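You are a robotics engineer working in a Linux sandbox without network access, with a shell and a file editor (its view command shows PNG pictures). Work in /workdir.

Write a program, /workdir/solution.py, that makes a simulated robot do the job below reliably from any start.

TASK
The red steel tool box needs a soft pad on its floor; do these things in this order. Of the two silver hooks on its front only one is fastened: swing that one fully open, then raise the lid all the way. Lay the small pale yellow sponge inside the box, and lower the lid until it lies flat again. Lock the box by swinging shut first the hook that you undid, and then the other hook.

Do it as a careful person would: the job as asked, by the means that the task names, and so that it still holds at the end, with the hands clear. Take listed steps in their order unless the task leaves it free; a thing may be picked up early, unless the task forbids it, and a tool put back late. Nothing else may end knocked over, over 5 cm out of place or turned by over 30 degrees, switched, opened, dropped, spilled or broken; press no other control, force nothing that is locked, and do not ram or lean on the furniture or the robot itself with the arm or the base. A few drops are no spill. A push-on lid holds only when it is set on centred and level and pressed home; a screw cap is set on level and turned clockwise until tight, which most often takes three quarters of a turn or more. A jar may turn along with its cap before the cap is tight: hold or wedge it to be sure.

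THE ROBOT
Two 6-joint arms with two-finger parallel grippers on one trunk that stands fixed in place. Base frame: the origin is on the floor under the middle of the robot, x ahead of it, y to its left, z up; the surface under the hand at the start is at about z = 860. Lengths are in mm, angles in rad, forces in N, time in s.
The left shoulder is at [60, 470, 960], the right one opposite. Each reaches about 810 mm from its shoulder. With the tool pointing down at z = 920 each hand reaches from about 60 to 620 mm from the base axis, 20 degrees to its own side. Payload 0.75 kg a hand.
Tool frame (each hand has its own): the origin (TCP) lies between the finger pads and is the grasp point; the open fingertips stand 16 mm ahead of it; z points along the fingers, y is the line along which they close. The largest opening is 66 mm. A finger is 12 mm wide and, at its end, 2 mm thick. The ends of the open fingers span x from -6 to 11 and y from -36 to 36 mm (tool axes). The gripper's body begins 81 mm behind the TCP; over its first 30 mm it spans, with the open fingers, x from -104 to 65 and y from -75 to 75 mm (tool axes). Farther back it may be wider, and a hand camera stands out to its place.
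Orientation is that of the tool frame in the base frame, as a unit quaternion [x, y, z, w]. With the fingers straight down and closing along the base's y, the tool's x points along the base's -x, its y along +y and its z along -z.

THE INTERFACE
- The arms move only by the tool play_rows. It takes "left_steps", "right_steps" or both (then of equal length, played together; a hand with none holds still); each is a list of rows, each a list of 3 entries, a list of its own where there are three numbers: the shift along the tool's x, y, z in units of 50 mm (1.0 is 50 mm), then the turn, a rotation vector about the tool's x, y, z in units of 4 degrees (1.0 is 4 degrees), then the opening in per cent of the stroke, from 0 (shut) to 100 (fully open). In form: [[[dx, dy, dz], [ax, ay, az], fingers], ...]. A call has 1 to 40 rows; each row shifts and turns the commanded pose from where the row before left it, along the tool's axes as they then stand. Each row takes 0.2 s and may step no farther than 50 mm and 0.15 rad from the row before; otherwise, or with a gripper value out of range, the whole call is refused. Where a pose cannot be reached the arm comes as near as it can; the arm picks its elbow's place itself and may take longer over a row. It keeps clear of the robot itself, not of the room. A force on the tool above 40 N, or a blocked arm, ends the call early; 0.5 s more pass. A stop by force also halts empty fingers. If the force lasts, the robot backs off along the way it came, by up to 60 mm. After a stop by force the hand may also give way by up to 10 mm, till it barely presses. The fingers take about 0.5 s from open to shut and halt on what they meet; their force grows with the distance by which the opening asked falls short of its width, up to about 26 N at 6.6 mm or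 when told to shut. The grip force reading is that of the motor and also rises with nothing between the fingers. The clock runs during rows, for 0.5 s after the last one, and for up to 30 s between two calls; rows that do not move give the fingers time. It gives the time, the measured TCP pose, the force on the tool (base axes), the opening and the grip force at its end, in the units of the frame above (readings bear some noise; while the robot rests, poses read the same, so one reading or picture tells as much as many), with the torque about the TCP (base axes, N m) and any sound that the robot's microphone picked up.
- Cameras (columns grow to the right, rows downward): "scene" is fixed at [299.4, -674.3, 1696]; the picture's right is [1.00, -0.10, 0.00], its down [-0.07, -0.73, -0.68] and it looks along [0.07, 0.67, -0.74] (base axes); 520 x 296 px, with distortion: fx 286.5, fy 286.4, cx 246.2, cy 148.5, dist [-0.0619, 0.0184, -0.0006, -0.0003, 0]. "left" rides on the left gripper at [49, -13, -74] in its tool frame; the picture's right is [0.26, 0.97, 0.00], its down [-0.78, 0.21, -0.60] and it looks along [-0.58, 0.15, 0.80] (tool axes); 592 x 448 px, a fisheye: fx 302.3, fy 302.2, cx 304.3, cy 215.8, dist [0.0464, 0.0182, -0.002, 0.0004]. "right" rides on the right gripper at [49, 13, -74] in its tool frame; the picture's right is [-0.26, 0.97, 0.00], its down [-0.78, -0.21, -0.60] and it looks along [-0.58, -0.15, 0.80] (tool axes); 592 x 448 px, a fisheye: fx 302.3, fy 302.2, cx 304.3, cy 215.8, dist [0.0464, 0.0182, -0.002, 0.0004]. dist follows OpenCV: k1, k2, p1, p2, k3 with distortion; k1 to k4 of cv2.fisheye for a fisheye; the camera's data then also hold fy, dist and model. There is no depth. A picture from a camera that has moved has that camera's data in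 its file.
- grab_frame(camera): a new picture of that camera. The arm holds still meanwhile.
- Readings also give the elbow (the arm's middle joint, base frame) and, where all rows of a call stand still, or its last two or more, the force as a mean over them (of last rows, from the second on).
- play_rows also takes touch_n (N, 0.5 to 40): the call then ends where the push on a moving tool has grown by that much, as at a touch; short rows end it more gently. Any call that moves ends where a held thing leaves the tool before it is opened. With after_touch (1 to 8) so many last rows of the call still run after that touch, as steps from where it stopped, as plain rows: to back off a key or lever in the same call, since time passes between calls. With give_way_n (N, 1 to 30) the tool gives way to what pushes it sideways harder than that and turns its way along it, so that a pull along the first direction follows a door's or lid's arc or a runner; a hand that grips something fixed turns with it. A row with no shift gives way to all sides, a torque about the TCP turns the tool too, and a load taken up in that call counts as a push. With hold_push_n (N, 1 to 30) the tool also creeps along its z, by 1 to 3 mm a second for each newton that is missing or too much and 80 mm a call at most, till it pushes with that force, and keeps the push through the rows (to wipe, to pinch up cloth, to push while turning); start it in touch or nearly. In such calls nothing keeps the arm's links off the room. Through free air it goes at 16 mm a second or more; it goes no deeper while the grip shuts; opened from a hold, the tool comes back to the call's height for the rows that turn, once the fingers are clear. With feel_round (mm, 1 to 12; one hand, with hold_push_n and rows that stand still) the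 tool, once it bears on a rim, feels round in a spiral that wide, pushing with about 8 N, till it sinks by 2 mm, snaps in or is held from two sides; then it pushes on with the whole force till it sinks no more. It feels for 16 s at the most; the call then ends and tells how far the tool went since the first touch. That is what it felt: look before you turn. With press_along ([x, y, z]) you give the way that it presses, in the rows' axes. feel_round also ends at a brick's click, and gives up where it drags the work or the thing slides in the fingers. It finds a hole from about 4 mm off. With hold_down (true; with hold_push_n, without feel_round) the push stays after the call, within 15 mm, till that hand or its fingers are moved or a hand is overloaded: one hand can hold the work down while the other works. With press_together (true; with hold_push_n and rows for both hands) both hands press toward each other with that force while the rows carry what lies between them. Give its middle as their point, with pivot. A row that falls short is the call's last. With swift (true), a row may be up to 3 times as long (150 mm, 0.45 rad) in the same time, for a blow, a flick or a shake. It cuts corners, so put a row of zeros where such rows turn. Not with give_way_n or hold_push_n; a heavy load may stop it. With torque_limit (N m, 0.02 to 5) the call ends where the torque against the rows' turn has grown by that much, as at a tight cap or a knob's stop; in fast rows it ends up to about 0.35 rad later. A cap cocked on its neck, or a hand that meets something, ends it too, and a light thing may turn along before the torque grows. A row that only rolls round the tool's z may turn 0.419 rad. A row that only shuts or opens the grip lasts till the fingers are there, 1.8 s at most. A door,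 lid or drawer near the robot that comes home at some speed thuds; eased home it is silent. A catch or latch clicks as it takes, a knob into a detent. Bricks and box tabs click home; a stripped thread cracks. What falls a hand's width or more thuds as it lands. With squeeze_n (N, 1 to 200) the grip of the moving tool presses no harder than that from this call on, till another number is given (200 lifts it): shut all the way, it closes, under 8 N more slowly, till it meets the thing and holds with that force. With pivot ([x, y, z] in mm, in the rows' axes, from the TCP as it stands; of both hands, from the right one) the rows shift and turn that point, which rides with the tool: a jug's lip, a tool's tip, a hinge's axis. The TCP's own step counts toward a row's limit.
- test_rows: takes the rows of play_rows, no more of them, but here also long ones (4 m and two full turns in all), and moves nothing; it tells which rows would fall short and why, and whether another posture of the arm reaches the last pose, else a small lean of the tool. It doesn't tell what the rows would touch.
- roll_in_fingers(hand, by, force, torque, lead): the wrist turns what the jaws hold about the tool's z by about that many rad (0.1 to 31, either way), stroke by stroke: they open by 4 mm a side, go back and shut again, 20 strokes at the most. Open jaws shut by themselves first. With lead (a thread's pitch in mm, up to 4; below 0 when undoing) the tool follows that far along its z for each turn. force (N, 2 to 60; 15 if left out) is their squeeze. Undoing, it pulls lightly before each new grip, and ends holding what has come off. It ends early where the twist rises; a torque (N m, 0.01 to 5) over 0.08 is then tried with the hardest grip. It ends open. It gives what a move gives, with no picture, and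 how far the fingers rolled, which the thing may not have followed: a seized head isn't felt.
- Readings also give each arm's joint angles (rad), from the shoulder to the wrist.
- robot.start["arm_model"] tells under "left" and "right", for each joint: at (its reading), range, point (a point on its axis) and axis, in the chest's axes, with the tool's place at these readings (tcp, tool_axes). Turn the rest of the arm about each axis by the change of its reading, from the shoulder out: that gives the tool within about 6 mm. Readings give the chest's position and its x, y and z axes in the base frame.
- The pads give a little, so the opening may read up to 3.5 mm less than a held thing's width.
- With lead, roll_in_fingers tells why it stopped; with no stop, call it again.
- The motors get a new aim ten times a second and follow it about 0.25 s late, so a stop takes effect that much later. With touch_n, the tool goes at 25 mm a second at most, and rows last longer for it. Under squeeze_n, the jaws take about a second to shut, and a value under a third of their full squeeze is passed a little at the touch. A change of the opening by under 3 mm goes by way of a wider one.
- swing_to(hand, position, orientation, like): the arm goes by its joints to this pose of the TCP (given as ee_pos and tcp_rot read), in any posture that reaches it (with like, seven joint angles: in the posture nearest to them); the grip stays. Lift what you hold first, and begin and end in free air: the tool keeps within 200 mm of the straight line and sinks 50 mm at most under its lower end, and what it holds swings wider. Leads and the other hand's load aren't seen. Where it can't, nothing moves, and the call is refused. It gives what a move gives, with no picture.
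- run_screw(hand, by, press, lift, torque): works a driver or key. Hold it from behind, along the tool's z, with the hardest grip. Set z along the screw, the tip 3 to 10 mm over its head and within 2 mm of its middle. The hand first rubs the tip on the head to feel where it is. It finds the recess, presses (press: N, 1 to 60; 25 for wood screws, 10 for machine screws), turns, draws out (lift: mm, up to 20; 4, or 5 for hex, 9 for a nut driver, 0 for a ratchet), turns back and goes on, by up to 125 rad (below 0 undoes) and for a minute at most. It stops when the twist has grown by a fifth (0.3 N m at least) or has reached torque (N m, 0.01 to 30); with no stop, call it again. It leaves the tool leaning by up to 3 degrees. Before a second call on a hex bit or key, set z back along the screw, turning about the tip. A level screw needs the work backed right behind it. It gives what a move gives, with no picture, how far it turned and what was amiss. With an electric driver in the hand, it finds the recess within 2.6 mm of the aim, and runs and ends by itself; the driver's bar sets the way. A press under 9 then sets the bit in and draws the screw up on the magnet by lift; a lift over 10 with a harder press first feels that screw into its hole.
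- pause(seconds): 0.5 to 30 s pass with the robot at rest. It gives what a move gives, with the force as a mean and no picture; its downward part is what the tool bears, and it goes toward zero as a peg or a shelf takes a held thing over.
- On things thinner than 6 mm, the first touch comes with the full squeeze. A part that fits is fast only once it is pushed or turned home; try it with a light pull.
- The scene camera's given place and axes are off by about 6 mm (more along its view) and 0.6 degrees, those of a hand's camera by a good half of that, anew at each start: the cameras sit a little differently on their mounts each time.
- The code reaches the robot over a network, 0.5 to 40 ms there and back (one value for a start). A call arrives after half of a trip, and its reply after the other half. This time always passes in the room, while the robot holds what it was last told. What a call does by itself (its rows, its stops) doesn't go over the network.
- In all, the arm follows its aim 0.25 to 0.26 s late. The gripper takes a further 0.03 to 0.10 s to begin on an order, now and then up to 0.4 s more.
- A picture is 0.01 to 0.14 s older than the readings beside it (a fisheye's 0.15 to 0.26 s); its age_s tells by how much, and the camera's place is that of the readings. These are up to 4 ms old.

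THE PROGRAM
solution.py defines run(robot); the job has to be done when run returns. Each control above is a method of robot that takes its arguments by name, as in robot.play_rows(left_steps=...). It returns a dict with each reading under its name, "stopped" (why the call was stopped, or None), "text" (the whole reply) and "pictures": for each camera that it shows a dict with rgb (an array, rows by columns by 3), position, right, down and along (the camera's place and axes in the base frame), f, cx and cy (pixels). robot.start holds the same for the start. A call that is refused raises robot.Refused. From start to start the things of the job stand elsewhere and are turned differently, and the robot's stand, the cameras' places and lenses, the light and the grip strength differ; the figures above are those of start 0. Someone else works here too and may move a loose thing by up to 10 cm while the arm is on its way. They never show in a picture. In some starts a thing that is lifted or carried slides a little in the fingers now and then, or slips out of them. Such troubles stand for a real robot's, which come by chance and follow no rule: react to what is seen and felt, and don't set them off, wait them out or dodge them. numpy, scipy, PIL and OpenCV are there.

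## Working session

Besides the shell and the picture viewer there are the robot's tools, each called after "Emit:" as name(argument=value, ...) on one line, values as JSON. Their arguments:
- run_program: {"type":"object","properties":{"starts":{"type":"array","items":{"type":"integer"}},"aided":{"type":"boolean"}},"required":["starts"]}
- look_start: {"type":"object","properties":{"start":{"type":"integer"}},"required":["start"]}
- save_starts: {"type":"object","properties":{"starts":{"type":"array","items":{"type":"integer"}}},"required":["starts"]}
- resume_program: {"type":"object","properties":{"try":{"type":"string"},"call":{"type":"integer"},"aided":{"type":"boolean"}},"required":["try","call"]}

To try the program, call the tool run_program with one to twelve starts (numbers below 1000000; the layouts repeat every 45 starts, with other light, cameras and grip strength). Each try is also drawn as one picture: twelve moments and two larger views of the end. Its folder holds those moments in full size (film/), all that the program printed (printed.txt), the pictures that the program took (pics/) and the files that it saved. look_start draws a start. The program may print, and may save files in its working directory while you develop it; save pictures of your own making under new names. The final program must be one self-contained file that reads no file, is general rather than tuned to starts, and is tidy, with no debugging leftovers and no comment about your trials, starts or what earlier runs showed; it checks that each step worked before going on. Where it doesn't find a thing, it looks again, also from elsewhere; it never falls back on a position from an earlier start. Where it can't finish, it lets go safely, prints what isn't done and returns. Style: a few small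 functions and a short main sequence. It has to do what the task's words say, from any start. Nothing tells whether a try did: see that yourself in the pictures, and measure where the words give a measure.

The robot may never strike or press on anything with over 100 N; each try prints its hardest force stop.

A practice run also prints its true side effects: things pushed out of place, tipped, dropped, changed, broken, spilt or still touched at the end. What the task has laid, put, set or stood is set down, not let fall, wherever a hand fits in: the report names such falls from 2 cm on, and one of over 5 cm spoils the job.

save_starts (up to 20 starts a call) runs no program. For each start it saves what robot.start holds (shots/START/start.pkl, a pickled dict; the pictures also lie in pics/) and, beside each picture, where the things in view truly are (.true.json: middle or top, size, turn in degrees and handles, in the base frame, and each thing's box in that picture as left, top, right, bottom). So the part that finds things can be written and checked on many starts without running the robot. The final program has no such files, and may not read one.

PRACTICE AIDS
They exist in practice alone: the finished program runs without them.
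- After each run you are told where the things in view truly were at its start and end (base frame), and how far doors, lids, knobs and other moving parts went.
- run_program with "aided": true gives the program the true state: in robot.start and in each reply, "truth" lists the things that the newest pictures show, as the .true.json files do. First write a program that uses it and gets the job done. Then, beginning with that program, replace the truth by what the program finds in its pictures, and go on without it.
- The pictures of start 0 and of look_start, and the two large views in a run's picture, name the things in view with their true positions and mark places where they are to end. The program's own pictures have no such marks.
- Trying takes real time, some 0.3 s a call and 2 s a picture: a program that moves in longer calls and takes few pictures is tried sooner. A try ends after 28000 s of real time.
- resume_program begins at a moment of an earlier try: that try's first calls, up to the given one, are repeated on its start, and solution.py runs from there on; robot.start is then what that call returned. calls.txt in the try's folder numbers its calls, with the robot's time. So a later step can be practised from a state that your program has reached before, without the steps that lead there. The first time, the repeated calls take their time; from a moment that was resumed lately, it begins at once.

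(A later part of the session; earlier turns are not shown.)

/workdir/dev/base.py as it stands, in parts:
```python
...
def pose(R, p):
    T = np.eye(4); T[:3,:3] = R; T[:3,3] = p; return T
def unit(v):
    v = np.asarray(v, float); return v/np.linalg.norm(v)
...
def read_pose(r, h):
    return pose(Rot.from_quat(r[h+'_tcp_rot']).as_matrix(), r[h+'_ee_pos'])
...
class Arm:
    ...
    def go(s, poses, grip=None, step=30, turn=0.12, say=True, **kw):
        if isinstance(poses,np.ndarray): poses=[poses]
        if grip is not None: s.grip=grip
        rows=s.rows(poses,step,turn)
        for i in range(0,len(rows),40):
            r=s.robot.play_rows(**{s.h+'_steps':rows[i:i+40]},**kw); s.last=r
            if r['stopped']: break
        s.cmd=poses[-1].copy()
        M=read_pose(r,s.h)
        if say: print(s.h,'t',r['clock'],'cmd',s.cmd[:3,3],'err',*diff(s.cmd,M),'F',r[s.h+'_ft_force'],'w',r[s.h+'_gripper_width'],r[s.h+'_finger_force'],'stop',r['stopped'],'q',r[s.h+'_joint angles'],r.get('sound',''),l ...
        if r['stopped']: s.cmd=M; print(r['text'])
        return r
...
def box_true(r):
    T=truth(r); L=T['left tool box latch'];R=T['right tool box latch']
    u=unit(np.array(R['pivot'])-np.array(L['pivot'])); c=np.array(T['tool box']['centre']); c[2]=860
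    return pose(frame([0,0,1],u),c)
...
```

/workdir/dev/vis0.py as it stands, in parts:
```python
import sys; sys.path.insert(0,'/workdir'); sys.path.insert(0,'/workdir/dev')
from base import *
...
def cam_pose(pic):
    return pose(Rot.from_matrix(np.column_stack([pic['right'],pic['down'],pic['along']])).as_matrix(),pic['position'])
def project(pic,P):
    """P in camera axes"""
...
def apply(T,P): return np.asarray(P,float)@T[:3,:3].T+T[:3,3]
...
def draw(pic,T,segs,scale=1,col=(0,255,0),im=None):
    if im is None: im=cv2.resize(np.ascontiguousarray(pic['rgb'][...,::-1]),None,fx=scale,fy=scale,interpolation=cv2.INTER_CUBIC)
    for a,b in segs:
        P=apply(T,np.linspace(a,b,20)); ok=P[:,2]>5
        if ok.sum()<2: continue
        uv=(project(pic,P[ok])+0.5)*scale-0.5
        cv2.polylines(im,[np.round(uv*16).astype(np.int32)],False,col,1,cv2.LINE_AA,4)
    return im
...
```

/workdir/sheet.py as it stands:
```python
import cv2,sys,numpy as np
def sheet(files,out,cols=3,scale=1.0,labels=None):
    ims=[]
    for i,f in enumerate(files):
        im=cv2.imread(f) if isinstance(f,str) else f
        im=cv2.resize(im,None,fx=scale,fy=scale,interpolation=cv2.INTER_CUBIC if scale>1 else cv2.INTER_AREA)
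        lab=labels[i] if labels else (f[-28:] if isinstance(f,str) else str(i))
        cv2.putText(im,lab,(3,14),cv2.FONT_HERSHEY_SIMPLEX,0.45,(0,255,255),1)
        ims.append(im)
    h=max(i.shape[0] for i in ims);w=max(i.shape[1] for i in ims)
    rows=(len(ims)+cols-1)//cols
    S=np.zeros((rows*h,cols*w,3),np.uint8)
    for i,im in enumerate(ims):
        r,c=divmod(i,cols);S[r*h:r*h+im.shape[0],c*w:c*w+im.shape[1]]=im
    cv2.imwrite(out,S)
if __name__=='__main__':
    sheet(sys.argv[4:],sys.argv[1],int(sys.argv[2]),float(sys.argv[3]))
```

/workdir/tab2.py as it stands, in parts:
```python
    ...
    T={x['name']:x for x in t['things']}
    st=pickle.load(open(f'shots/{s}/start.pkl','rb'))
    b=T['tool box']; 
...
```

View /tmp/a.png

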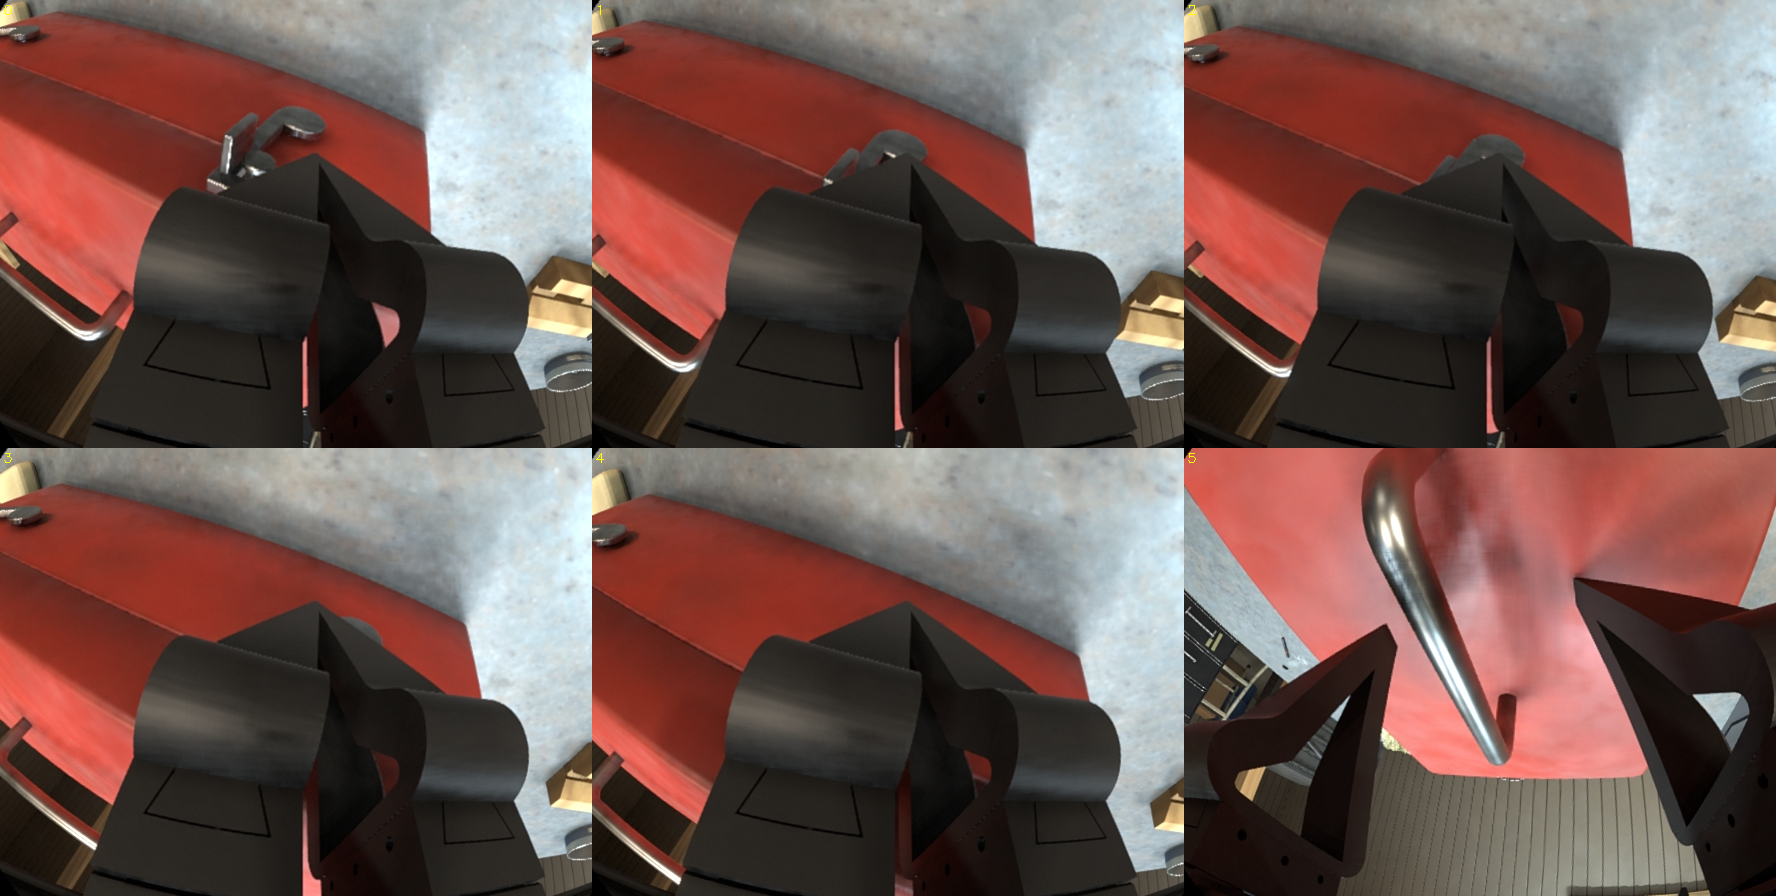

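View /tmp/b.png

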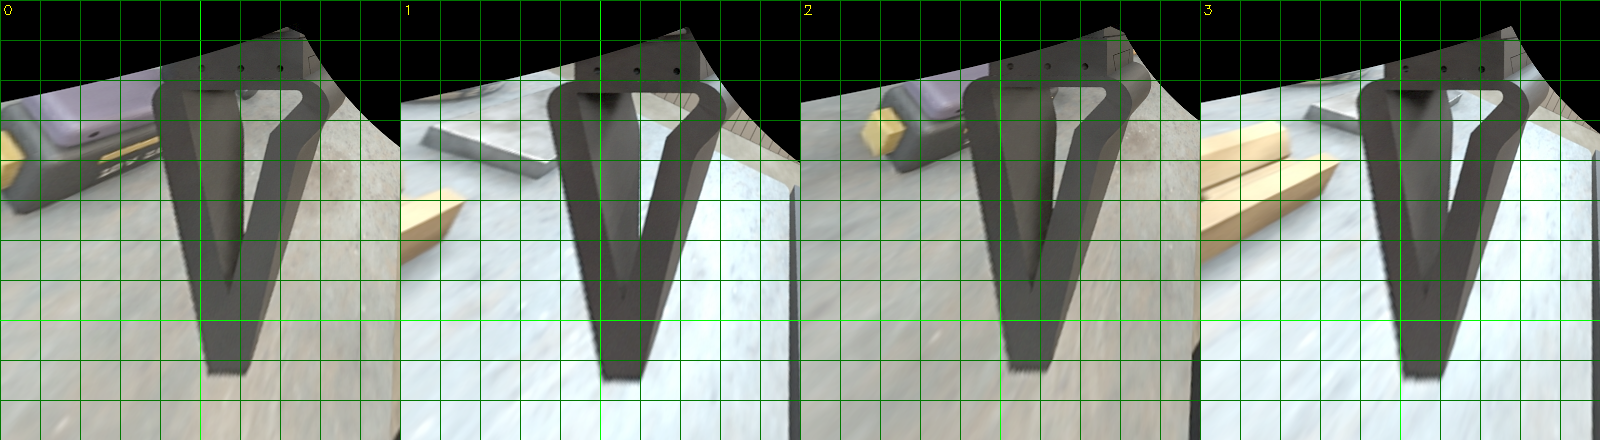

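```bash
cd /workdir
cat > dev/fingerfit.py <<'E'
import sys; sys.path.insert(0,'/workdir/dev')
from vis0 import *
from scipy.optimize import least_squares
from scipy.ndimage import map_coordinates
def mount(h):
    sg=1 if h=='right' else -1
    M=pose(np.column_stack([[-0.26*sg,0.97,0],[-0.78,-0.21*sg,-0.6],[-0.58,-0.15*sg,0.8]]),[49,13*sg,-74]); M[:3,:3]=Rot.from_matrix(M[:3,:3]).as_matrix(); return M
def segs(g,w):
    out=[]
    for s in (1,-1):
        h=w/2
        A0=[g[0],s*(h+g[1]),g[2]];B0=[g[3],s*(h+g[1]),g[2]];A1=[g[4],s*(h+g[5]),-35]
        C0=[g[6],s*(h+g[7]),14];C1=[g[8],s*(h+g[9]),-20]
        out+=[(A0,A1,14,s),(A0,B0,4,s),(C0,C1,14,s)]
    return out
def pts(g,w):
    P=[];D=[];I=[]
    for a,b,n,s in segs(g,w):
        a=np.array(a);b=np.array(b);t=np.linspace(0.25,0.75,n) if n==4 else np.linspace(0.05,1,n)
        P+=list(a+t[:,None]*(b-a));D+=[unit(b-a)]*n;I+=list(np.column_stack([np.full(n,3.),np.full(n,s*(w/2+1)),np.minimum((a+t[:,None]*(b-a))[:,2]-3,12)]))
    return np.array(P),np.array(D),np.array(I)
def camT(M,x): return np.linalg.inv(pose(Rot.from_rotvec(np.radians(x[3:])).as_matrix()@M[:3,:3],M[:3,3]+x[:3]))
def measure(pic,img,T,g,w,reach):
    P,D,I=pts(g,w); uv=project(pic,apply(T,P)); t=project(pic,apply(T,P+D*.1))-uv
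    n=np.stack([t[:,1],-t[:,0]],1);n/=np.linalg.norm(n,axis=1)[:,None]
    n*=np.sign(((uv-project(pic,apply(T,I)))*n).sum(1))[:,None]
    s=np.arange(-reach-3,reach+3.1,0.5); Q=uv[:,None]+s[None,:,None]*n[:,None]
    v=map_coordinates(img,[Q[...,1],Q[...,0]],order=1,mode='nearest')
    d=(v[:,6:]-v[:,:-6])/(v[:,:-6]+25); d0=v[:,6:]-v[:,:-6]; s=s[3:-3]
    k=np.argmax(d[:,3:-3],1)+3; i=np.arange(len(k))
    win=k[:,None]+np.arange(-3,4); ww=np.maximum(d0[i[:,None],win],1e-3)**2
    off=(s[win]*ww).sum(1)/ww.sum(1)
    return uv+n*off[:,None],n,d[i,k]>0.35
data=[]
for s in range(50):
    st=pickle.load(open(f'shots/{s}/start.pkl','rb'))
    for h in ('left','right'):
        pic=st['pictures'][h]; data.append((pic,cv2.GaussianBlur(pic['rgb'].astype(np.float32).mean(2),(0,0),0.6),mount(h),66.,(s,h),np.linalg.inv(read_pose(st,h))@cam_pose(pic)))
log=pickle.load(open('runs/006_start0/log.pkl','rb'))
for i,w in ((2,46.2),(3,46.2),(4,26.4),(5,26.4)):
    t,h,r=log[i];pic=r['pictures'][h]; data.append((pic,cv2.GaussianBlur(pic['rgb'].astype(np.float32).mean(2),(0,0),0.6),mount(h),w,(0,h),None))
g=np.array([-2.5,0,16,7.5,-12,1,8,2.5,16,13.]); X={d[4]:np.zeros(6) for d in data}
sig=np.array([4,4,4,.3,.3,.3])
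for it,reach in enumerate((25,15,8,5,3,3,3,3)):
    ms=[measure(pic,img,camT(M,X[k]),g,w,reach) for pic,img,M,w,k,_ in data]
    def res(d,m,g,x): return ((project(d[0],apply(camT(d[2],x),pts(g,d[3])[0]))-m[0])*m[1]).sum(1)*m[2]
    # joint Gauss-Newton
    keys=list(X); N=10+6*len(keys)
    for gn in range(3):
        H=np.zeros((N,N));b=np.zeros(N);al=[]
        for d,m in zip(data,ms):
            j=10+6*keys.index(d[4]); x=X[d[4]]; r=res(d,m,g,x); al+=list(r[m[2]])
            J=np.column_stack([(res(d,m,g+e*.01,x)-r)/.01 for e in np.eye(10)]+[(res(d,m,g,x+e*.01)-r)/.01 for e in np.eye(6)])
            wt=1/(1+(r/(reach/5))**2)/4; idx=list(range(10))+list(range(j,j+6))
            H[np.ix_(idx,idx)]+=J.T@(J*wt[:,None]); b[idx]+=J.T@(r*wt)
        for i,k in enumerate(keys):
            j=10+6*i; H[j:j+6,j:j+6]+=np.diag(1/sig**2); b[j:j+6]+=X[k]/sig**2
        H[:10,:10]+=np.eye(10)*(0.3 if it>1 else 1e4)
        dx=-np.linalg.solve(H,b); g=g+dx[:10]
        for i,k in enumerate(keys): X[k]=X[k]+dx[10+6*i:16+6*i]
    print(g,np.median(np.abs(al)))
A=np.array(list(X.values())); print(A.mean(0),A.std(0),np.abs(A).max(0)); print(X[(0,'left')],X[(0,'right')])
G=np.array([d[5][:3,3]-d[2][:3,3] for d in data[:100]]); print('given-nominal',G.mean(0),G.std(0),[np.corrcoef(G[:,i],A[:,i])[0,1] for i in range(3)])
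for h in (0,1): print(np.mean([d[5] for d in data[h:100:2]],0).round(4).tolist())
ims=[draw(d[0],camT(d[2],X[d[4]]),[(a,b) for a,b,_,_ in segs(g,d[3])]) for d in data[3:100:17]]
sheet(ims,'/tmp/a.png',3,0.8)
E
python3 dev/fingerfit.py
```

```text
[ -2.5    0.03  15.98   7.5  -12.06   0.97   8.     2.49  16.06  13.01] 0.5731662658540242
[ -2.49   0.02  15.96   7.5  -12.1    0.97   7.99   2.48  16.11  13.02] 0.5004850791287322
[ -0.64  -0.28  15.29   7.25 -17.16   3.96   9.46   1.62  16.72  15.28] 0.12618136099648175
[ -0.64  -0.28  15.26   7.22 -17.67   4.18   9.49   1.44  16.7   15.28] 0.1381052396991258
[ -0.57  -0.33  15.13   7.2  -17.52   4.1    9.53   1.29  16.76  15.07] 0.14775462727819103
[ -0.57  -0.33  15.15   7.2  -17.52   4.1    9.53   1.31  16.76  15.09] 0.14945064601077435
[ -0.57  -0.33  15.14   7.2  -17.52   4.1    9.53   1.3   16.76  15.09] 0.14981075169541302
[ -0.57  -0.33  15.15   7.21 -17.52   4.1    9.53   1.3   16.75  15.1 ] 0.14979013085948378
[-0.    0.24  0.   -0.01  0.   -0.03] [3.17 2.21 3.29 0.09 0.04 0.11] [8.88 6.38 6.66 0.19 0.15 0.29]
[-0.29 -1.23 -2.04 -0.03  0.15  0.05] [-0.98  1.88 -1.47  0.03  0.06 -0.06]
given-nominal [-0.47 -0.02  0.08] [0.9  0.86 0.3 ] [np.float64(-0.022161511061973168), np.float64(0.006458042160593535), np.float64(-0.23284064850449465)]
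[[0.256, -0.7753, -0.5773, 48.6568], [0.9667, 0.2054, 0.1528, -12.6822], [0.0001, -0.5972, 0.8021, -73.7931], [0.0, 0.0, 0.0, 1.0]]
[[-0.256, -0.7754, -0.5772, 48.4073], [0.9667, -0.2056, -0.1526, 12.6479], [-0.0004, -0.597, 0.8022, -74.045], [0.0, 0.0, 0.0, 1.0]]
```

View /tmp/a.png

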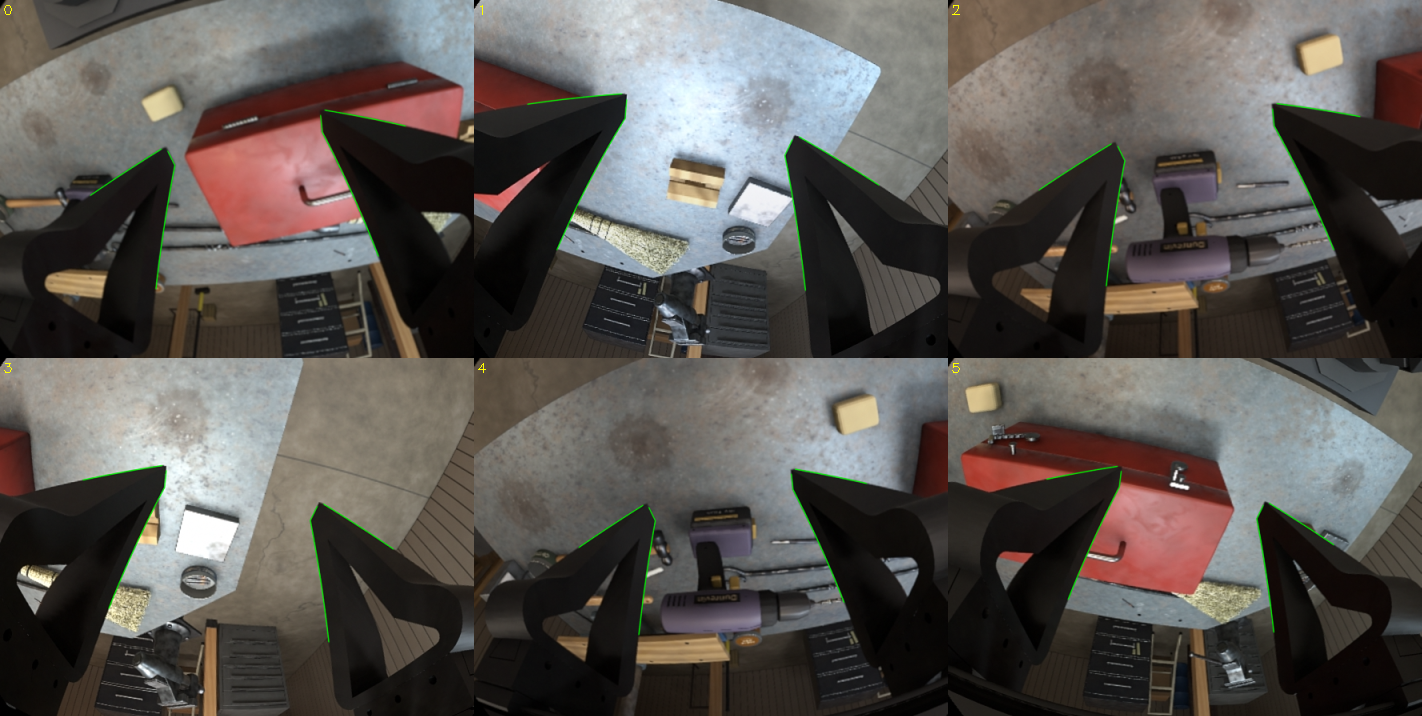

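```bash
cd /workdir
cat > dev/geo.py <<'E'
import itertools
import numpy as np, cv2
from scipy.ndimage import map_coordinates
from scipy.spatial import ConvexHull
from scipy.spatial.transform import Rotation as Rot

def pose(R=np.eye(3), p=(0, 0, 0)):
    T = np.eye(4); T[:3, :3], T[:3, 3] = R, p
    return T
def turn(*degrees): return Rot.from_rotvec(degrees, degrees=True).as_matrix()
def apply(T, P): return np.asarray(P, float) @ T[:3, :3].T + T[:3, 3]
def unit(v):
    v = np.asarray(v, float); return v / (np.linalg.norm(v, axis=-1, keepdims=True) + 1e-12)
inv = np.linalg.inv

class Solid:
    def __init__(self, points, colour):
        hull = ConvexHull(points)
        self.points, self.colour = hull.points[hull.vertices], colour
        self.planes = np.unique(hull.equations.round(5), axis=0)
    def depth(self, P):
        return (P @ self.planes[:, :3].T + self.planes[:, 3]).max(-1)
    def ray_hits(self, eye, rays):
        gap = self.planes[:, :3] @ eye + self.planes[:, 3]
        slope = rays @ self.planes[:, :3].T
        t = -gap / np.where(np.abs(slope) < 1e-9, 1e-9, slope)
        enter = np.where(slope < 0, t, 0).max(1)
        return np.where(enter < np.where(slope >= 0, t, np.inf).min(1), enter, np.inf)
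    def outline(self, eye, spacing):
        gaps = self.planes[:, :3] @ eye + self.planes[:, 3]
        n = -self.planes[gaps.argmax(), :3]
        if gaps.max() < 1: return np.zeros((0,3)), np.zeros((0,3))
        a = unit(np.cross(n, [0.3, 0.5, 0.8])); V = self.points - eye
        ring = self.points[ConvexHull(V @ np.column_stack([a, np.cross(n, a)]) / (V @ n)[:, None]).vertices]
        P, D = [], []
        for p, q in zip(ring, np.roll(ring, -1, 0)):
            k = int(np.linalg.norm(q - p) / spacing + 0.7)
            P += [p + (q - p) * (i + 0.5) / k for i in range(k)]; D += [unit(q - p)] * k
        return np.reshape(P, (-1, 3)), np.reshape(D, (-1, 3))

def block(x, y, z, colour, radius=0):
    pts = []
    for corner in itertools.product((0, 1), repeat=3):
        sign = np.array(corner) * 2 - 1
        centre = np.array([x[corner[0]], y[corner[1]], z[corner[2]]]) - radius * sign
        pts += [centre + radius * sign * unit(d) for d in itertools.product((0, 1), repeat=3) if any(d)]
    return Solid(np.array(pts), colour)
def rod(a, b, radius, colour):
    u = unit(np.cross(np.subtract(b, a), [0.3, 0.5, 0.8])); v = np.cross(unit(np.subtract(b, a)), u)
    ring = [radius * (u * np.cos(t) + v * np.sin(t)) for t in np.arange(12) * np.pi / 6]
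    return Solid(np.array([np.add(e, r) for e in (a, b) for r in ring]), colour)

def project(pic, P):
    k = pic['dist']
    if pic['model'] == 'fisheye':
        r = np.hypot(P[..., 0], P[..., 1]) + 1e-9
        t = np.arctan2(r, P[..., 2])
        xy = P[..., :2] * (t * np.polyval([*k[::-1], 1], t * t) / r)[..., None]
    else:
        xy = P[..., :2] / np.maximum(P[..., 2:], 1)
        r2 = np.minimum((xy ** 2).sum(-1, keepdims=True), 2)
        xy = xy * (1 + r2 * (k[0] + r2 * k[1]))
    return xy * [pic['f'], pic['fy']] + [pic['cx'], pic['cy']]
def rays_of(pic, uv):
    xy = (np.asarray(uv,float) - [pic['cx'], pic['cy']]) / [pic['f'], pic['fy']]
    r = np.linalg.norm(xy, axis=-1, keepdims=True) + 1e-9
    fisheye = pic['model'] == 'fisheye'
    k, t = pic['dist'][:4 if fisheye else 2], r
    for _ in range(6): t = r / np.polyval([*k[::-1], 1], t * t)
    t = t if fisheye else np.arctan(t)
    return np.concatenate([xy / r * np.sin(t), np.cos(t)], -1)
def cam_pose(pic):
    return pose(Rot.from_matrix(np.column_stack([pic['right'],pic['down'],pic['along']])).as_matrix(),pic['position'])
def redness(rgb):
    R,G,B = cv2.split(cv2.GaussianBlur(rgb.astype(np.float32),(0,0),0.7))
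    return (R-G-np.abs(G-B))/(R+20)
E
python3 - <<'E'
import sys; sys.path.insert(0,'/workdir/dev')
from vis0 import *
from geo import redness
log=pickle.load(open('runs/005_start0/log.pkl','rb'))
pics=[log[3][2]['pictures']['right'],log[8][2]['pictures']['right']]+[pickle.load(open(f'shots/{s}/start.pkl','rb'))['pictures'][c] for s,c in ((8,'left'),(25,'left'),(19,'scene'),(37,'scene'))]
ims=[cv2.applyColorMap(np.clip((redness(p['rgb'])+0.1)*300,0,255).astype(np.uint8),cv2.COLORMAP_TURBO) for p in pics]
ims[-1][-20:]=cv2.applyColorMap(np.tile(np.linspace(0,255,520).astype(np.uint8),(20,1)),cv2.COLORMAP_TURBO)
sheet(ims,'/tmp/a.png',3,0.9)
E
```

```text
(no output)
```

View /tmp/a.png

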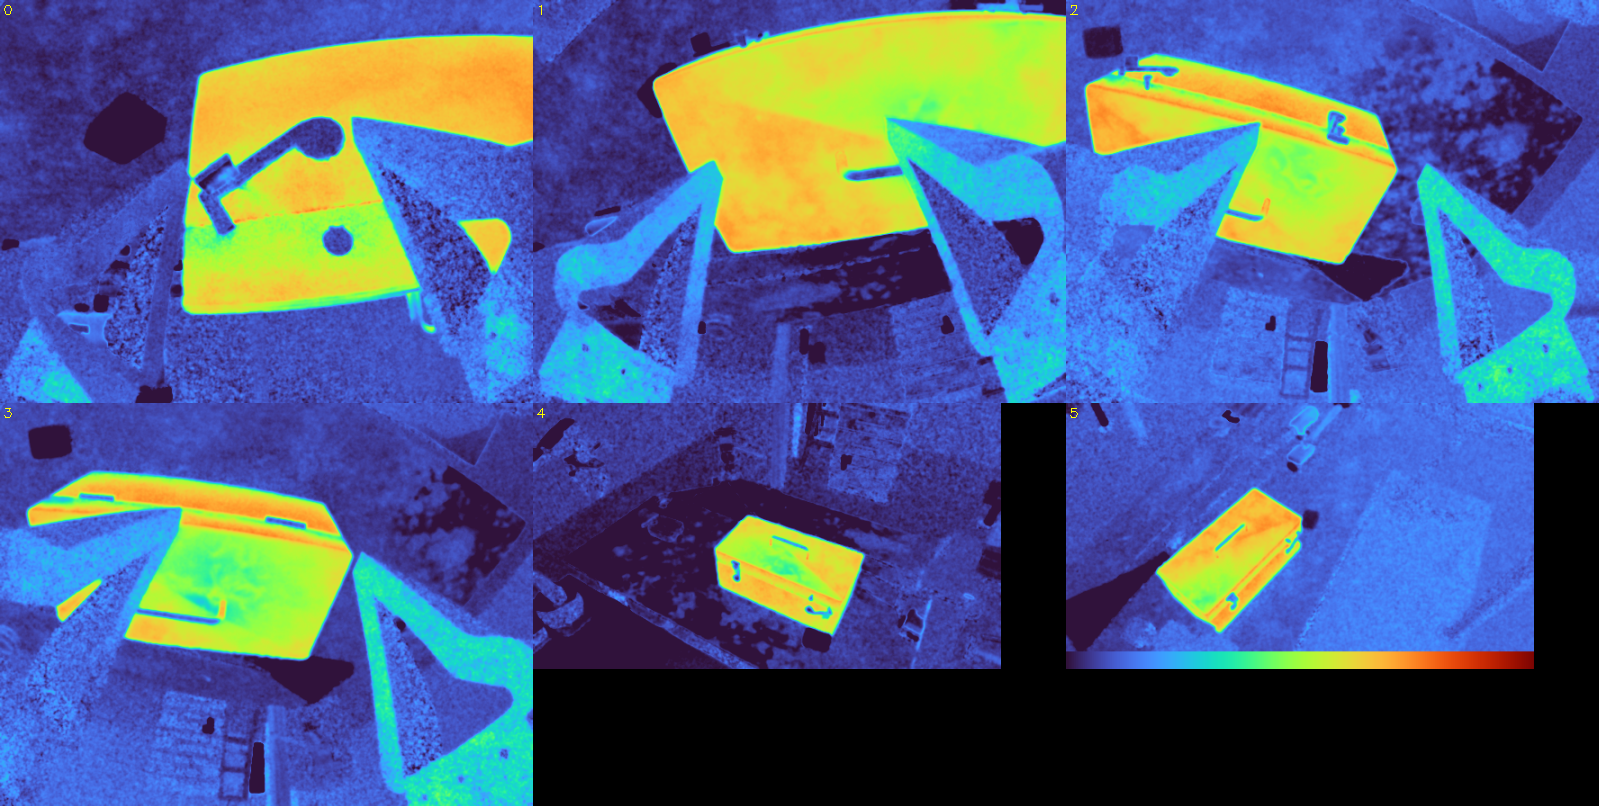

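```bash
cd /workdir; cat > dev/fit0.py <<'E'
import sys; sys.path.insert(0,'/workdir'); sys.path.insert(0,'/workdir/dev')
import pickle
from base import box_true, read_pose, truth
from sheet import sheet
from geo import *
np.set_printoptions(precision=2, suppress=True, linewidth=200)
def model(H=160,r=4,**k):
    g=dict(dr=10,y0=-111,y1=-105,pz=53,pr=5,py=-117,ty=-129,hz=200,hr=5.5,hx=60,hy=0); g.update(k); g=type('g',(),g)
    body=[block((-200,200),(-100,100),(0,125),'red',r)]
    lid=[block((-200,200),(-100,100),(115,H),'red',r),rod((-g.hx+12,g.hy,g.hz),(g.hx-12,g.hy,g.hz),g.hr,'metal')]+[rod((x,g.hy,H),(x,g.hy,g.hz+4),g.hr+3,'any') for x in (-g.hx,g.hx)]
    for x in (-120,120): lid+=[rod((x,g.py,85+g.pz),(x,g.py+2.5,85+g.pz),g.pr,'metal'),rod((x,g.py,85+g.pz),(x,-100,85+g.pz),3,'metal')]
    hook=[rod((0,g.y0,0),(0,g.y1,0),g.dr,'metal'),block((5,12),(g.y0,g.y1),(0,66),'metal'),block((-9,12),(g.y0,g.y1),(59,66),'metal'),block((8,11),(g.ty,g.y0),(45,61),'metal')]
    return body,lid,hook
FINGER=[Solid(np.array([[x,s*y,z] for x,y,z in [(-2,-1.5,17),(11,-1.5,17),(11,3,17),(-2,3,17),(-28,0,-60),(-28,32,-60),(-10,-1,-10)]+[(19,-1,-25),(19,19,-25),(25,0,-60),(25,32,-60)]],float),'any') for s in (1,-1)]
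ROOT=[Solid(np.array([[x,s*y,z] for x,z in [(18,-33),(26,-42),(31,-50),(31,-58),(26,-85),(-25,-85),(-22,-40)] for y in (0,34)],float),'any') for s in (1,-1)]
def parts(m,lid,hooks):
    L=pose(p=(0,100,120))@pose(turn(-lid,0,0))@pose(p=(0,-100,-120))
    return [(s,np.eye(4)) for s in m[0]]+[(s,L) for s in m[1]]+[(s,pose(turn(0,a,0),(x,0,85))) for x,a in zip((-120,120),hooks) for s in m[2]]
def colours(scene,rays):
    t=np.array([s.ray_hits(inv(T)[:3,3],rays@T[:3,:3]) for s,T in scene])
    return np.where(np.isfinite(t.min(0)),t.argmin(0),-1)
def edges(pic,T,pp,fingers,coarse=False):
    scene=[(s,T@A) for s,A in pp if not coarse or s.colour=='red']; n=len(scene); scene+=fingers
    P=[];D=[];I=[];C=[]
    for i,(s,A) in enumerate(scene[:n]):
        if s.colour=='any': continue
        p,d=s.outline(inv(A)[:3,3],6 if s.colour=='red' else 2)
        P.append(apply(A,p));D.append(d@A[:3,:3].T);I+=[i]*len(p)
    P=np.concatenate(P);D=np.concatenate(D);I=np.array(I)
    uv=project(pic,P); t=unit(project(pic,P+D*.1)-uv); N=np.stack([t[:,1],-t[:,0]],1)
    h,w=pic['rgb'].shape[:2]; ok=(uv>4).all(1)&(uv<[w-5,h-5]).all(1)&(P[:,2]>10)
    P,uv,N,I=P[ok],uv[ok],N[ok],I[ok]
    col=np.array([s.colour for s,_ in scene]+['none'])
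    a=colours(scene,rays_of(pic,uv-0.3*N)); ins=col[colours(scene,rays_of(pic,uv-2*N))]; out=col[colours(scene,rays_of(pic,uv+2*N))]; out2=col[colours(scene,rays_of(pic,uv+0.3*N))]
    red=col[I]=='red'
    ok=(a==I)&np.where(red,(ins=='red')&(out=='none')&(out2=='none'),(ins=='metal')&(out=='red')&(out2=='red'))
    return P[ok],uv[ok],(N*np.where(red,1,-1)[:,None])[ok],red[ok]
def measure(img,uv,N,reach):
    s=np.arange(-reach-2,reach+2.1,0.5); Q=uv[:,None]+s[None,:,None]*N[:,None]
    v=map_coordinates(img,[Q[...,1],Q[...,0]],order=1,mode='nearest')
    d=v[:,:-6]-v[:,6:]; s=s[3:-3]
    k=np.argmax(np.minimum(d,0.3)*(1-0.5*(s/reach)**2)+0.2*d,1); i=np.arange(len(k))
    win=np.clip(k[:,None]+np.arange(-4,5),0,len(s)-1); ww=np.maximum(d[i[:,None],win],1e-3)**3
    return (s[win]*ww).sum(1)/ww.sum(1), d[i,k]>0.12
def fit(pic,T0,pp,fingers,centre,reaches=(50,30,15,8,5,3,3),sig=(10,10,10,4,4,4)):
    img=redness(pic['rgb']); x=np.zeros(6); sig=np.array(sig,float)
    M=lambda x: pose(turn(*x[3:]),centre+x[:3])@pose(p=-centre)
    for reach in reaches:
        P,uv,N,red=edges(pic,M(x)@T0,pp,fingers,reach>10)
        off,ok=measure(img,uv,N,reach); P0=apply(inv(M(x)),P); goal=uv+N*off[:,None]
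        res=lambda x: ((project(pic,apply(M(x),P0))-goal)*N).sum(1)
        for _ in range(4):
            r=res(x); J=np.column_stack([(res(x+e*.01)-r)/.01 for e in np.eye(6)]); c=max(reach/4,0.8)
            w=ok/(1+(r/c)**2)/(3*c)**2
            H=J.T@(J*w[:,None])+np.diag(sig**-2); x=x-np.linalg.solve(H,J.T@(r*w)+x/sig**2)
    r=res(x)
    return M(x)@T0,dict(P=P,uv=uv,goal=goal,ok=ok,r=r,red=red,x=x,cov=inv(H),N=N)
def mount(h,off=(0,0,0)):
    sg=1 if h=='right' else -1
    return pose(Rot.from_matrix([[-0.256*sg,-0.7753,-0.5773],[0.9667,-0.2055*sg,-0.1527*sg],[0,-0.5971,0.8022]]).as_matrix(),np.array([49,13*sg,-74])+off)
def fingers_of(C,w): return [(F[i],inv(C)@pose(p=(0,s*w/2,0))) for F in (FINGER,ROOT) for i,s in enumerate((1,-1))]
def show(pic,f,scale=1):
    im=cv2.resize(pic['rgb'][...,::-1].copy(),None,fx=scale,fy=scale,interpolation=cv2.INTER_CUBIC)
    for u,ok,r in zip(f['uv'],f['ok'],f['r']): cv2.circle(im,tuple(int(round(((c+.5)*scale-.5)*16)) for c in u),12,(0,255,0) if ok and abs(r)<1.5 else (255,0,0),-1,cv2.LINE_AA,4)
    return im
if __name__=='__main__':
    log=pickle.load(open('runs/005_start0/log.pkl','rb')); B=box_true(log[0][2])
    OFF={'left':np.array([-0.29,-1.23,-2.04]),'right':np.array([-0.98,1.88,-1.47])}
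    from geo import cam_pose
    ims=[];out=[]
    pp=parts(model(),0,(0,60))
    for i,(tag,h,r) in enumerate(log[:17]):
        pic=r['pictures'][h]; C=mount(h,OFF[h]); tool=cam_pose(pic)@inv(mount(h))
        T,f=fit(pic,inv(tool@C)@B,pp,fingers_of(C,0 if i==9 else 66),inv(C)[:3,3])
        true=B@inv(T)@inv(C); out.append((i,h,pic,T))
        print(i,h,true[:3,3]-tool[:3,3],Rot.from_matrix(tool[:3,:3].T@true[:3,:3]).as_rotvec(degrees=True),np.median(np.abs(f['r'][f['red']])).round(2),np.median(np.abs(f['r'][~f['red']])).round(2),np.sqrt(np.diag(f['cov'])))
        if i in (0,2,3,5,9,15): ims.append(show(pic,f))
    sheet(ims,'/tmp/a.png',3,1); pickle.dump(out,open('/tmp/fits.pkl','wb'))
E
time python3 dev/fit0.py
```

```text
0 right [ 0.78  1.24 -4.78] [ 1.54 -0.22 -2.91] 0.35 0.63 [0.97 0.94 0.73 0.27 0.33 0.18]
1 right [ 4.85 -1.67 -4.44] [ 1.87  0.01 -2.69] 0.28 0.84 [0.55 0.5  0.56 0.23 0.36 0.2 ]
2 right [ 9.98 -3.82 -3.09] [ 1.56  1.58 -2.54] 0.32 1.35 [0.4  0.33 0.46 0.18 0.32 0.21]
3 right [11.04 -4.65 -0.33] [ 1.54  2.05 -2.8 ] 0.29 1.15 [0.45 0.29 0.49 0.16 0.42 0.24]
4 right [ 8.94 -7.87 -3.85] [ 0.4  -0.08 -2.93] 0.22 1.1 [0.46 0.41 0.63 0.19 0.3  0.17]
5 right [ 7.52  0.9  -6.06] [ 1.15  1.89 -3.71] 0.3 1.59 [0.34 0.33 0.65 0.16 0.19 0.13]
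6 right [ 1.99 -1.49 -5.72] [ 1.57 -0.99 -2.47] 0.72 0.8 [0.76 0.68 0.83 0.44 0.63 0.4 ]
7 right [  2.78  -0.64 -11.57] [ 1.48  0.56 -2.46] 0.38 0.62 [1.19 0.99 0.68 0.31 0.46 0.22]
8 right [ 2.5  -5.69 -9.1 ] [ 1.75  1.58 -2.73] 0.35 0.84 [1.98 0.74 0.76 0.2  0.43 0.29]
9 right [ 2.03  5.54 -4.18] [ 1.6  -0.24 -2.77] 0.14 0.51 [2.97 1.2  2.36 0.41 0.52 0.3 ]
10 left [-0.06 -3.37 -6.67] [-0.97 -1.69 -2.21] 0.52 0.81 [1.02 0.89 0.89 0.25 0.35 0.18]
11 left [ 4.59  1.25 -5.59] [ 0.05 -1.82 -1.41] 0.23 2.16 [0.9  0.79 0.95 0.32 0.59 0.23]
12 left [ 7.88  1.34 -7.09] [-0.23 -0.5  -1.04] 0.23 3.0 [0.73 0.87 0.79 0.31 0.43 0.21]
13 left [ 2.57 -1.98 -2.78] [-1.01 -1.06 -1.11] 0.13 2.5 [0.84 1.31 1.21 0.72 0.49 0.24]
14 left [  5.23  -0.09 -12.48] [-0.28 -1.42  0.94] 0.42 0.98 [0.86 0.71 1.   0.19 0.31 0.1 ]
15 left [ 7.18 -0.71 -3.99] [ 0.92 -0.62 -1.62] 0.4 0.66 [0.5  0.34 0.54 0.17 0.36 0.25]
16 left [ 2.84 -3.35 -6.99] [-0.9  -0.49 -3.31] 0.64 1.04 [0.77 0.5  0.83 0.45 0.55 0.27]
real	0m2.450s
user	0m2.513s
sys	0m0.128s
```

View /tmp/a.png

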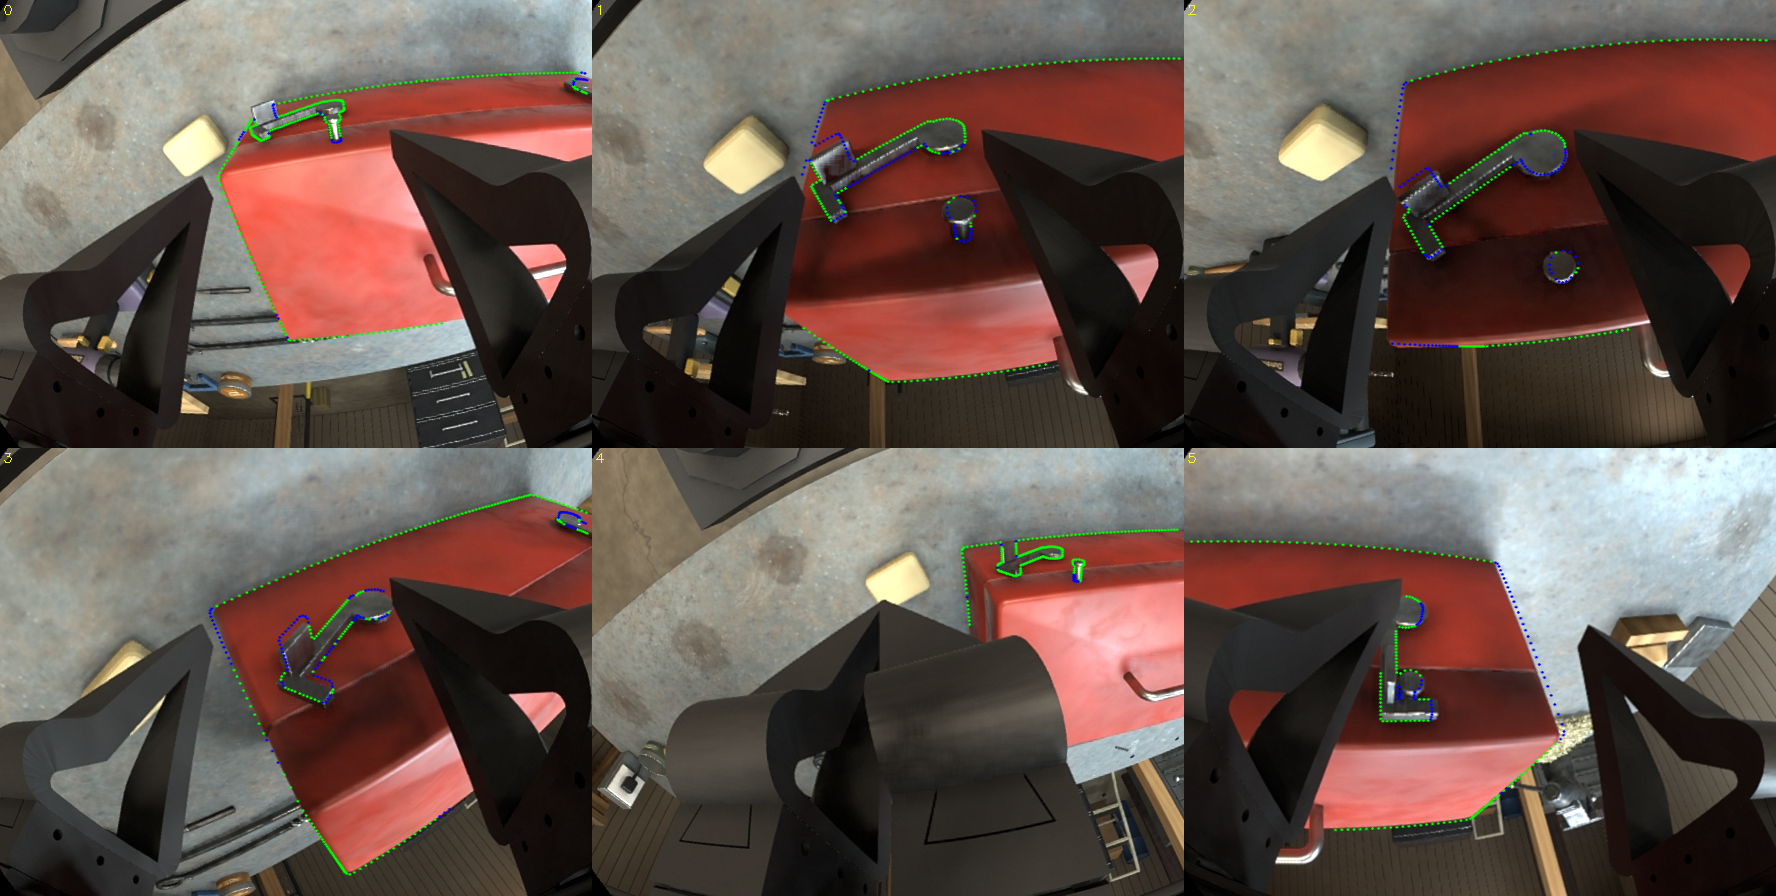

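```bash
cd /workdir; python3 - <<'E'
import re
s=open('dev/fit0.py').read()
a=s.index('def model('); b=s.index('FINGER=')
s=s[:a]+'''G0=dict(H=160,r=4,dr=10,y0=-111,y1=-105,pz=53,pr=4.7,py=-117,pt=2.5,sr=3,ty=-127,tx0=8,tx1=11,tz0=45,tz1=61,ax0=5,ax1=12,nx=-9,nz0=59,nz1=66,hz=200,hr=5.5,hx=60,hy=0,L=200,W=100,z0=0)
def model(**k):
    g=dict(G0); g.update(k); g=type('g',(),g)
    body=[block((-g.L,g.L),(-g.W,g.W),(g.z0,125),'red',g.r)]
    lid=[block((-g.L,g.L),(-g.W,g.W),(115,g.H),'red',g.r),rod((-g.hx+12,g.hy,g.hz),(g.hx-12,g.hy,g.hz),g.hr,'metal')]+[block((x-13,x+13),(-9,9),(g.H,g.hz+9),'any') for x in (-g.hx,g.hx)]
    for x in (-120,120): lid+=[rod((x,g.py,85+g.pz),(x,g.py+g.pt,85+g.pz),g.pr,'metal'),rod((x,g.py+1,85+g.pz),(x,-100,85+g.pz),g.sr,'metal')]
    hook=[rod((0,g.y0,0),(0,g.y1,0),g.dr,'metal'),block((g.ax0,g.ax1),(g.y0,g.y1),(0,g.nz1-1),'metal'),block((g.nx,g.ax1),(g.y0,g.y1),(g.nz0,g.nz1),'metal'),block((g.tx0,g.tx1),(g.ty,g.y0),(g.tz0,g.tz1),'metal')]
    return body,lid,hook
'''+s[b:]
s=s.replace('''    win=np.clip(k[:,None]+np.arange(-4,5),0,len(s)-1); ww=np.maximum(d[i[:,None],win],1e-3)**3
''','''    c=map_coordinates(chroma,[Q[...,1],Q[...,0]],order=1,mode='nearest'); c=c[:,2:-4]-c[:,4:-2]
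    win=np.clip(k[:,None]+np.arange(-4,5),0,len(s)-1); ww=np.maximum(c[i[:,None],win],1e-3)**2
''').replace('def measure(img,uv,N,reach):','def measure(imgs,uv,N,reach):\n    img,chroma=imgs').replace("img=redness(pic['rgb']);","img=pic.get('imgs') or pic.setdefault('imgs',(redness(pic['rgb']),pic['rgb'][...,0].astype(np.float32)-pic['rgb'][...,1]));")
open('dev/fit0.py','w').write(s)
E
cat > dev/dims.py <<'E'
from fit0 import *
fits=pickle.load(open('/tmp/fits.pkl','rb'))
OFF={'left':np.array([-0.29,-1.23,-2.04]),'right':np.array([-0.98,1.88,-1.47])}
Ts=[f[3] for f in fits]
def cost(g,keep=False):
    pp=parts(model(**g),0,(0,60)); R=[]
    for j,(i,h,pic,_) in enumerate(fits):
        C=mount(h,OFF[h]); T,f=fit(pic,Ts[j],pp,fingers_of(C,0 if i==9 else 66),inv(C)[:3,3],reaches=(6,),sig=(30,30,30,10,10,10))
        if keep: Ts[j]=T
        R+=list(f['r'][f['ok']])
    return np.mean(np.log(1+(np.array(R)/0.7)**2))
g=dict(G0); c=cost(g,True); c=cost(g,True)
for step in (1.5,1,0.7,0.5,0.3,0.3):
    for k in g:
        if k in ('L','W','hx','hy','hz'): continue
        for sg in (1,-1):
            moved=False
            while True:
                t=dict(g); t[k]+=sg*step
                if min(t['pt'],t['r'],t['tx1']-t['tx0'])<0.8: break
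                ct=cost(t)
                if ct<c-2e-4: g,c,moved=t,ct,True
                else: break
            if moved: break
    cost(g,True); c=cost(g); print(round(c,3),{k:round(v,1) for k,v in g.items()},flush=True)
pickle.dump((g,Ts),open('/tmp/dims.pkl','wb'))
E
cd dev; time python3 dims.py
```

```text
0.619 {'H': 167.5, 'r': 5.5, 'dr': 11.5, 'y0': -111, 'y1': -105, 'pz': 53, 'pr': 4.7, 'py': -117, 'pt': 2.5, 'sr': 3, 'ty': -125.5, 'tx0': 6.5, 'tx1': 11, 'tz0': 43.5, 'tz1': 62.5, 'ax0': 5, 'ax1': 12, 'nx': -4.5, 'nz0': 59, 'nz1': 67.5, 'hz': 200, 'hr': 4.0, 'hx': 60, 'hy': 0, 'L': 200, 'W': 100, 'z0': -3.0}
0.537 {'H': 166.5, 'r': 5.5, 'dr': 11.5, 'y0': -111, 'y1': -105, 'pz': 55, 'pr': 5.7, 'py': -117, 'pt': 2.5, 'sr': 3, 'ty': -125.5, 'tx0': 7.5, 'tx1': 11, 'tz0': 43.5, 'tz1': 62.5, 'ax0': 5, 'ax1': 12, 'nx': -5.5, 'nz0': 60, 'nz1': 67.5, 'hz': 200, 'hr': 4.0, 'hx': 60, 'hy': 0, 'L': 200, 'W': 100, 'z0': -3.0}
0.462 {'H': 166.5, 'r': 5.5, 'dr': 12.2, 'y0': -110.3, 'y1': -105, 'pz': 55.7, 'pr': 5.7, 'py': -117, 'pt': 2.5, 'sr': 3, 'ty': -125.5, 'tx0': 7.5, 'tx1': 11, 'tz0': 43.5, 'tz1': 62.5, 'ax0': 5, 'ax1': 12.7, 'nx': -5.5, 'nz0': 60, 'nz1': 68.2, 'hz': 200, 'hr': 4.0, 'hx': 60, 'hy': 0, 'L': 200, 'W': 100, 'z0': -3.0}
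0.456 {'H': 166.5, 'r': 5.5, 'dr': 12.2, 'y0': -110.3, 'y1': -105, 'pz': 55.7, 'pr': 5.7, 'py': -117, 'pt': 2.5, 'sr': 3, 'ty': -126.0, 'tx0': 7.5, 'tx1': 11, 'tz0': 43.5, 'tz1': 63.0, 'ax0': 5, 'ax1': 12.7, 'nx': -5.5, 'nz0': 60, 'nz1': 68.2, 'hz': 200, 'hr': 4.0, 'hx': 60, 'hy': 0, 'L': 200, 'W': 100, 'z0': -3.5}
0.454 {'H': 166.5, 'r': 5.5, 'dr': 12.2, 'y0': -110.3, 'y1': -105, 'pz': 56.0, 'pr': 5.7, 'py': -117, 'pt': 2.5, 'sr': 2.7, 'ty': -126.0, 'tx0': 7.8, 'tx1': 11, 'tz0': 43.5, 'tz1': 63.0, 'ax0': 5.3, 'ax1': 13.0, 'nx': -5.2, 'nz0': 60, 'nz1': 68.2, 'hz': 200, 'hr': 4.3, 'hx': 60, 'hy': 0, 'L': 200, 'W': 100, 'z0': -3.5}
0.444 {'H': 166.5, 'r': 5.2, 'dr': 12.5, 'y0': -110.3, 'y1': -105, 'pz': 56.0, 'pr': 5.7, 'py': -117, 'pt': 2.2, 'sr': 2.7, 'ty': -126.3, 'tx0': 7.8, 'tx1': 11, 'tz0': 43.5, 'tz1': 63.0, 'ax0': 5.3, 'ax1': 13.0, 'nx': -5.2, 'nz0': 60, 'nz1': 68.2, 'hz': 200, 'hr': 4.3, 'hx': 60, 'hy': 0, 'L': 200, 'W': 100, 'z0': -3.5}
real	2m23.660s
user	2m23.467s
sys	0m0.348s
```

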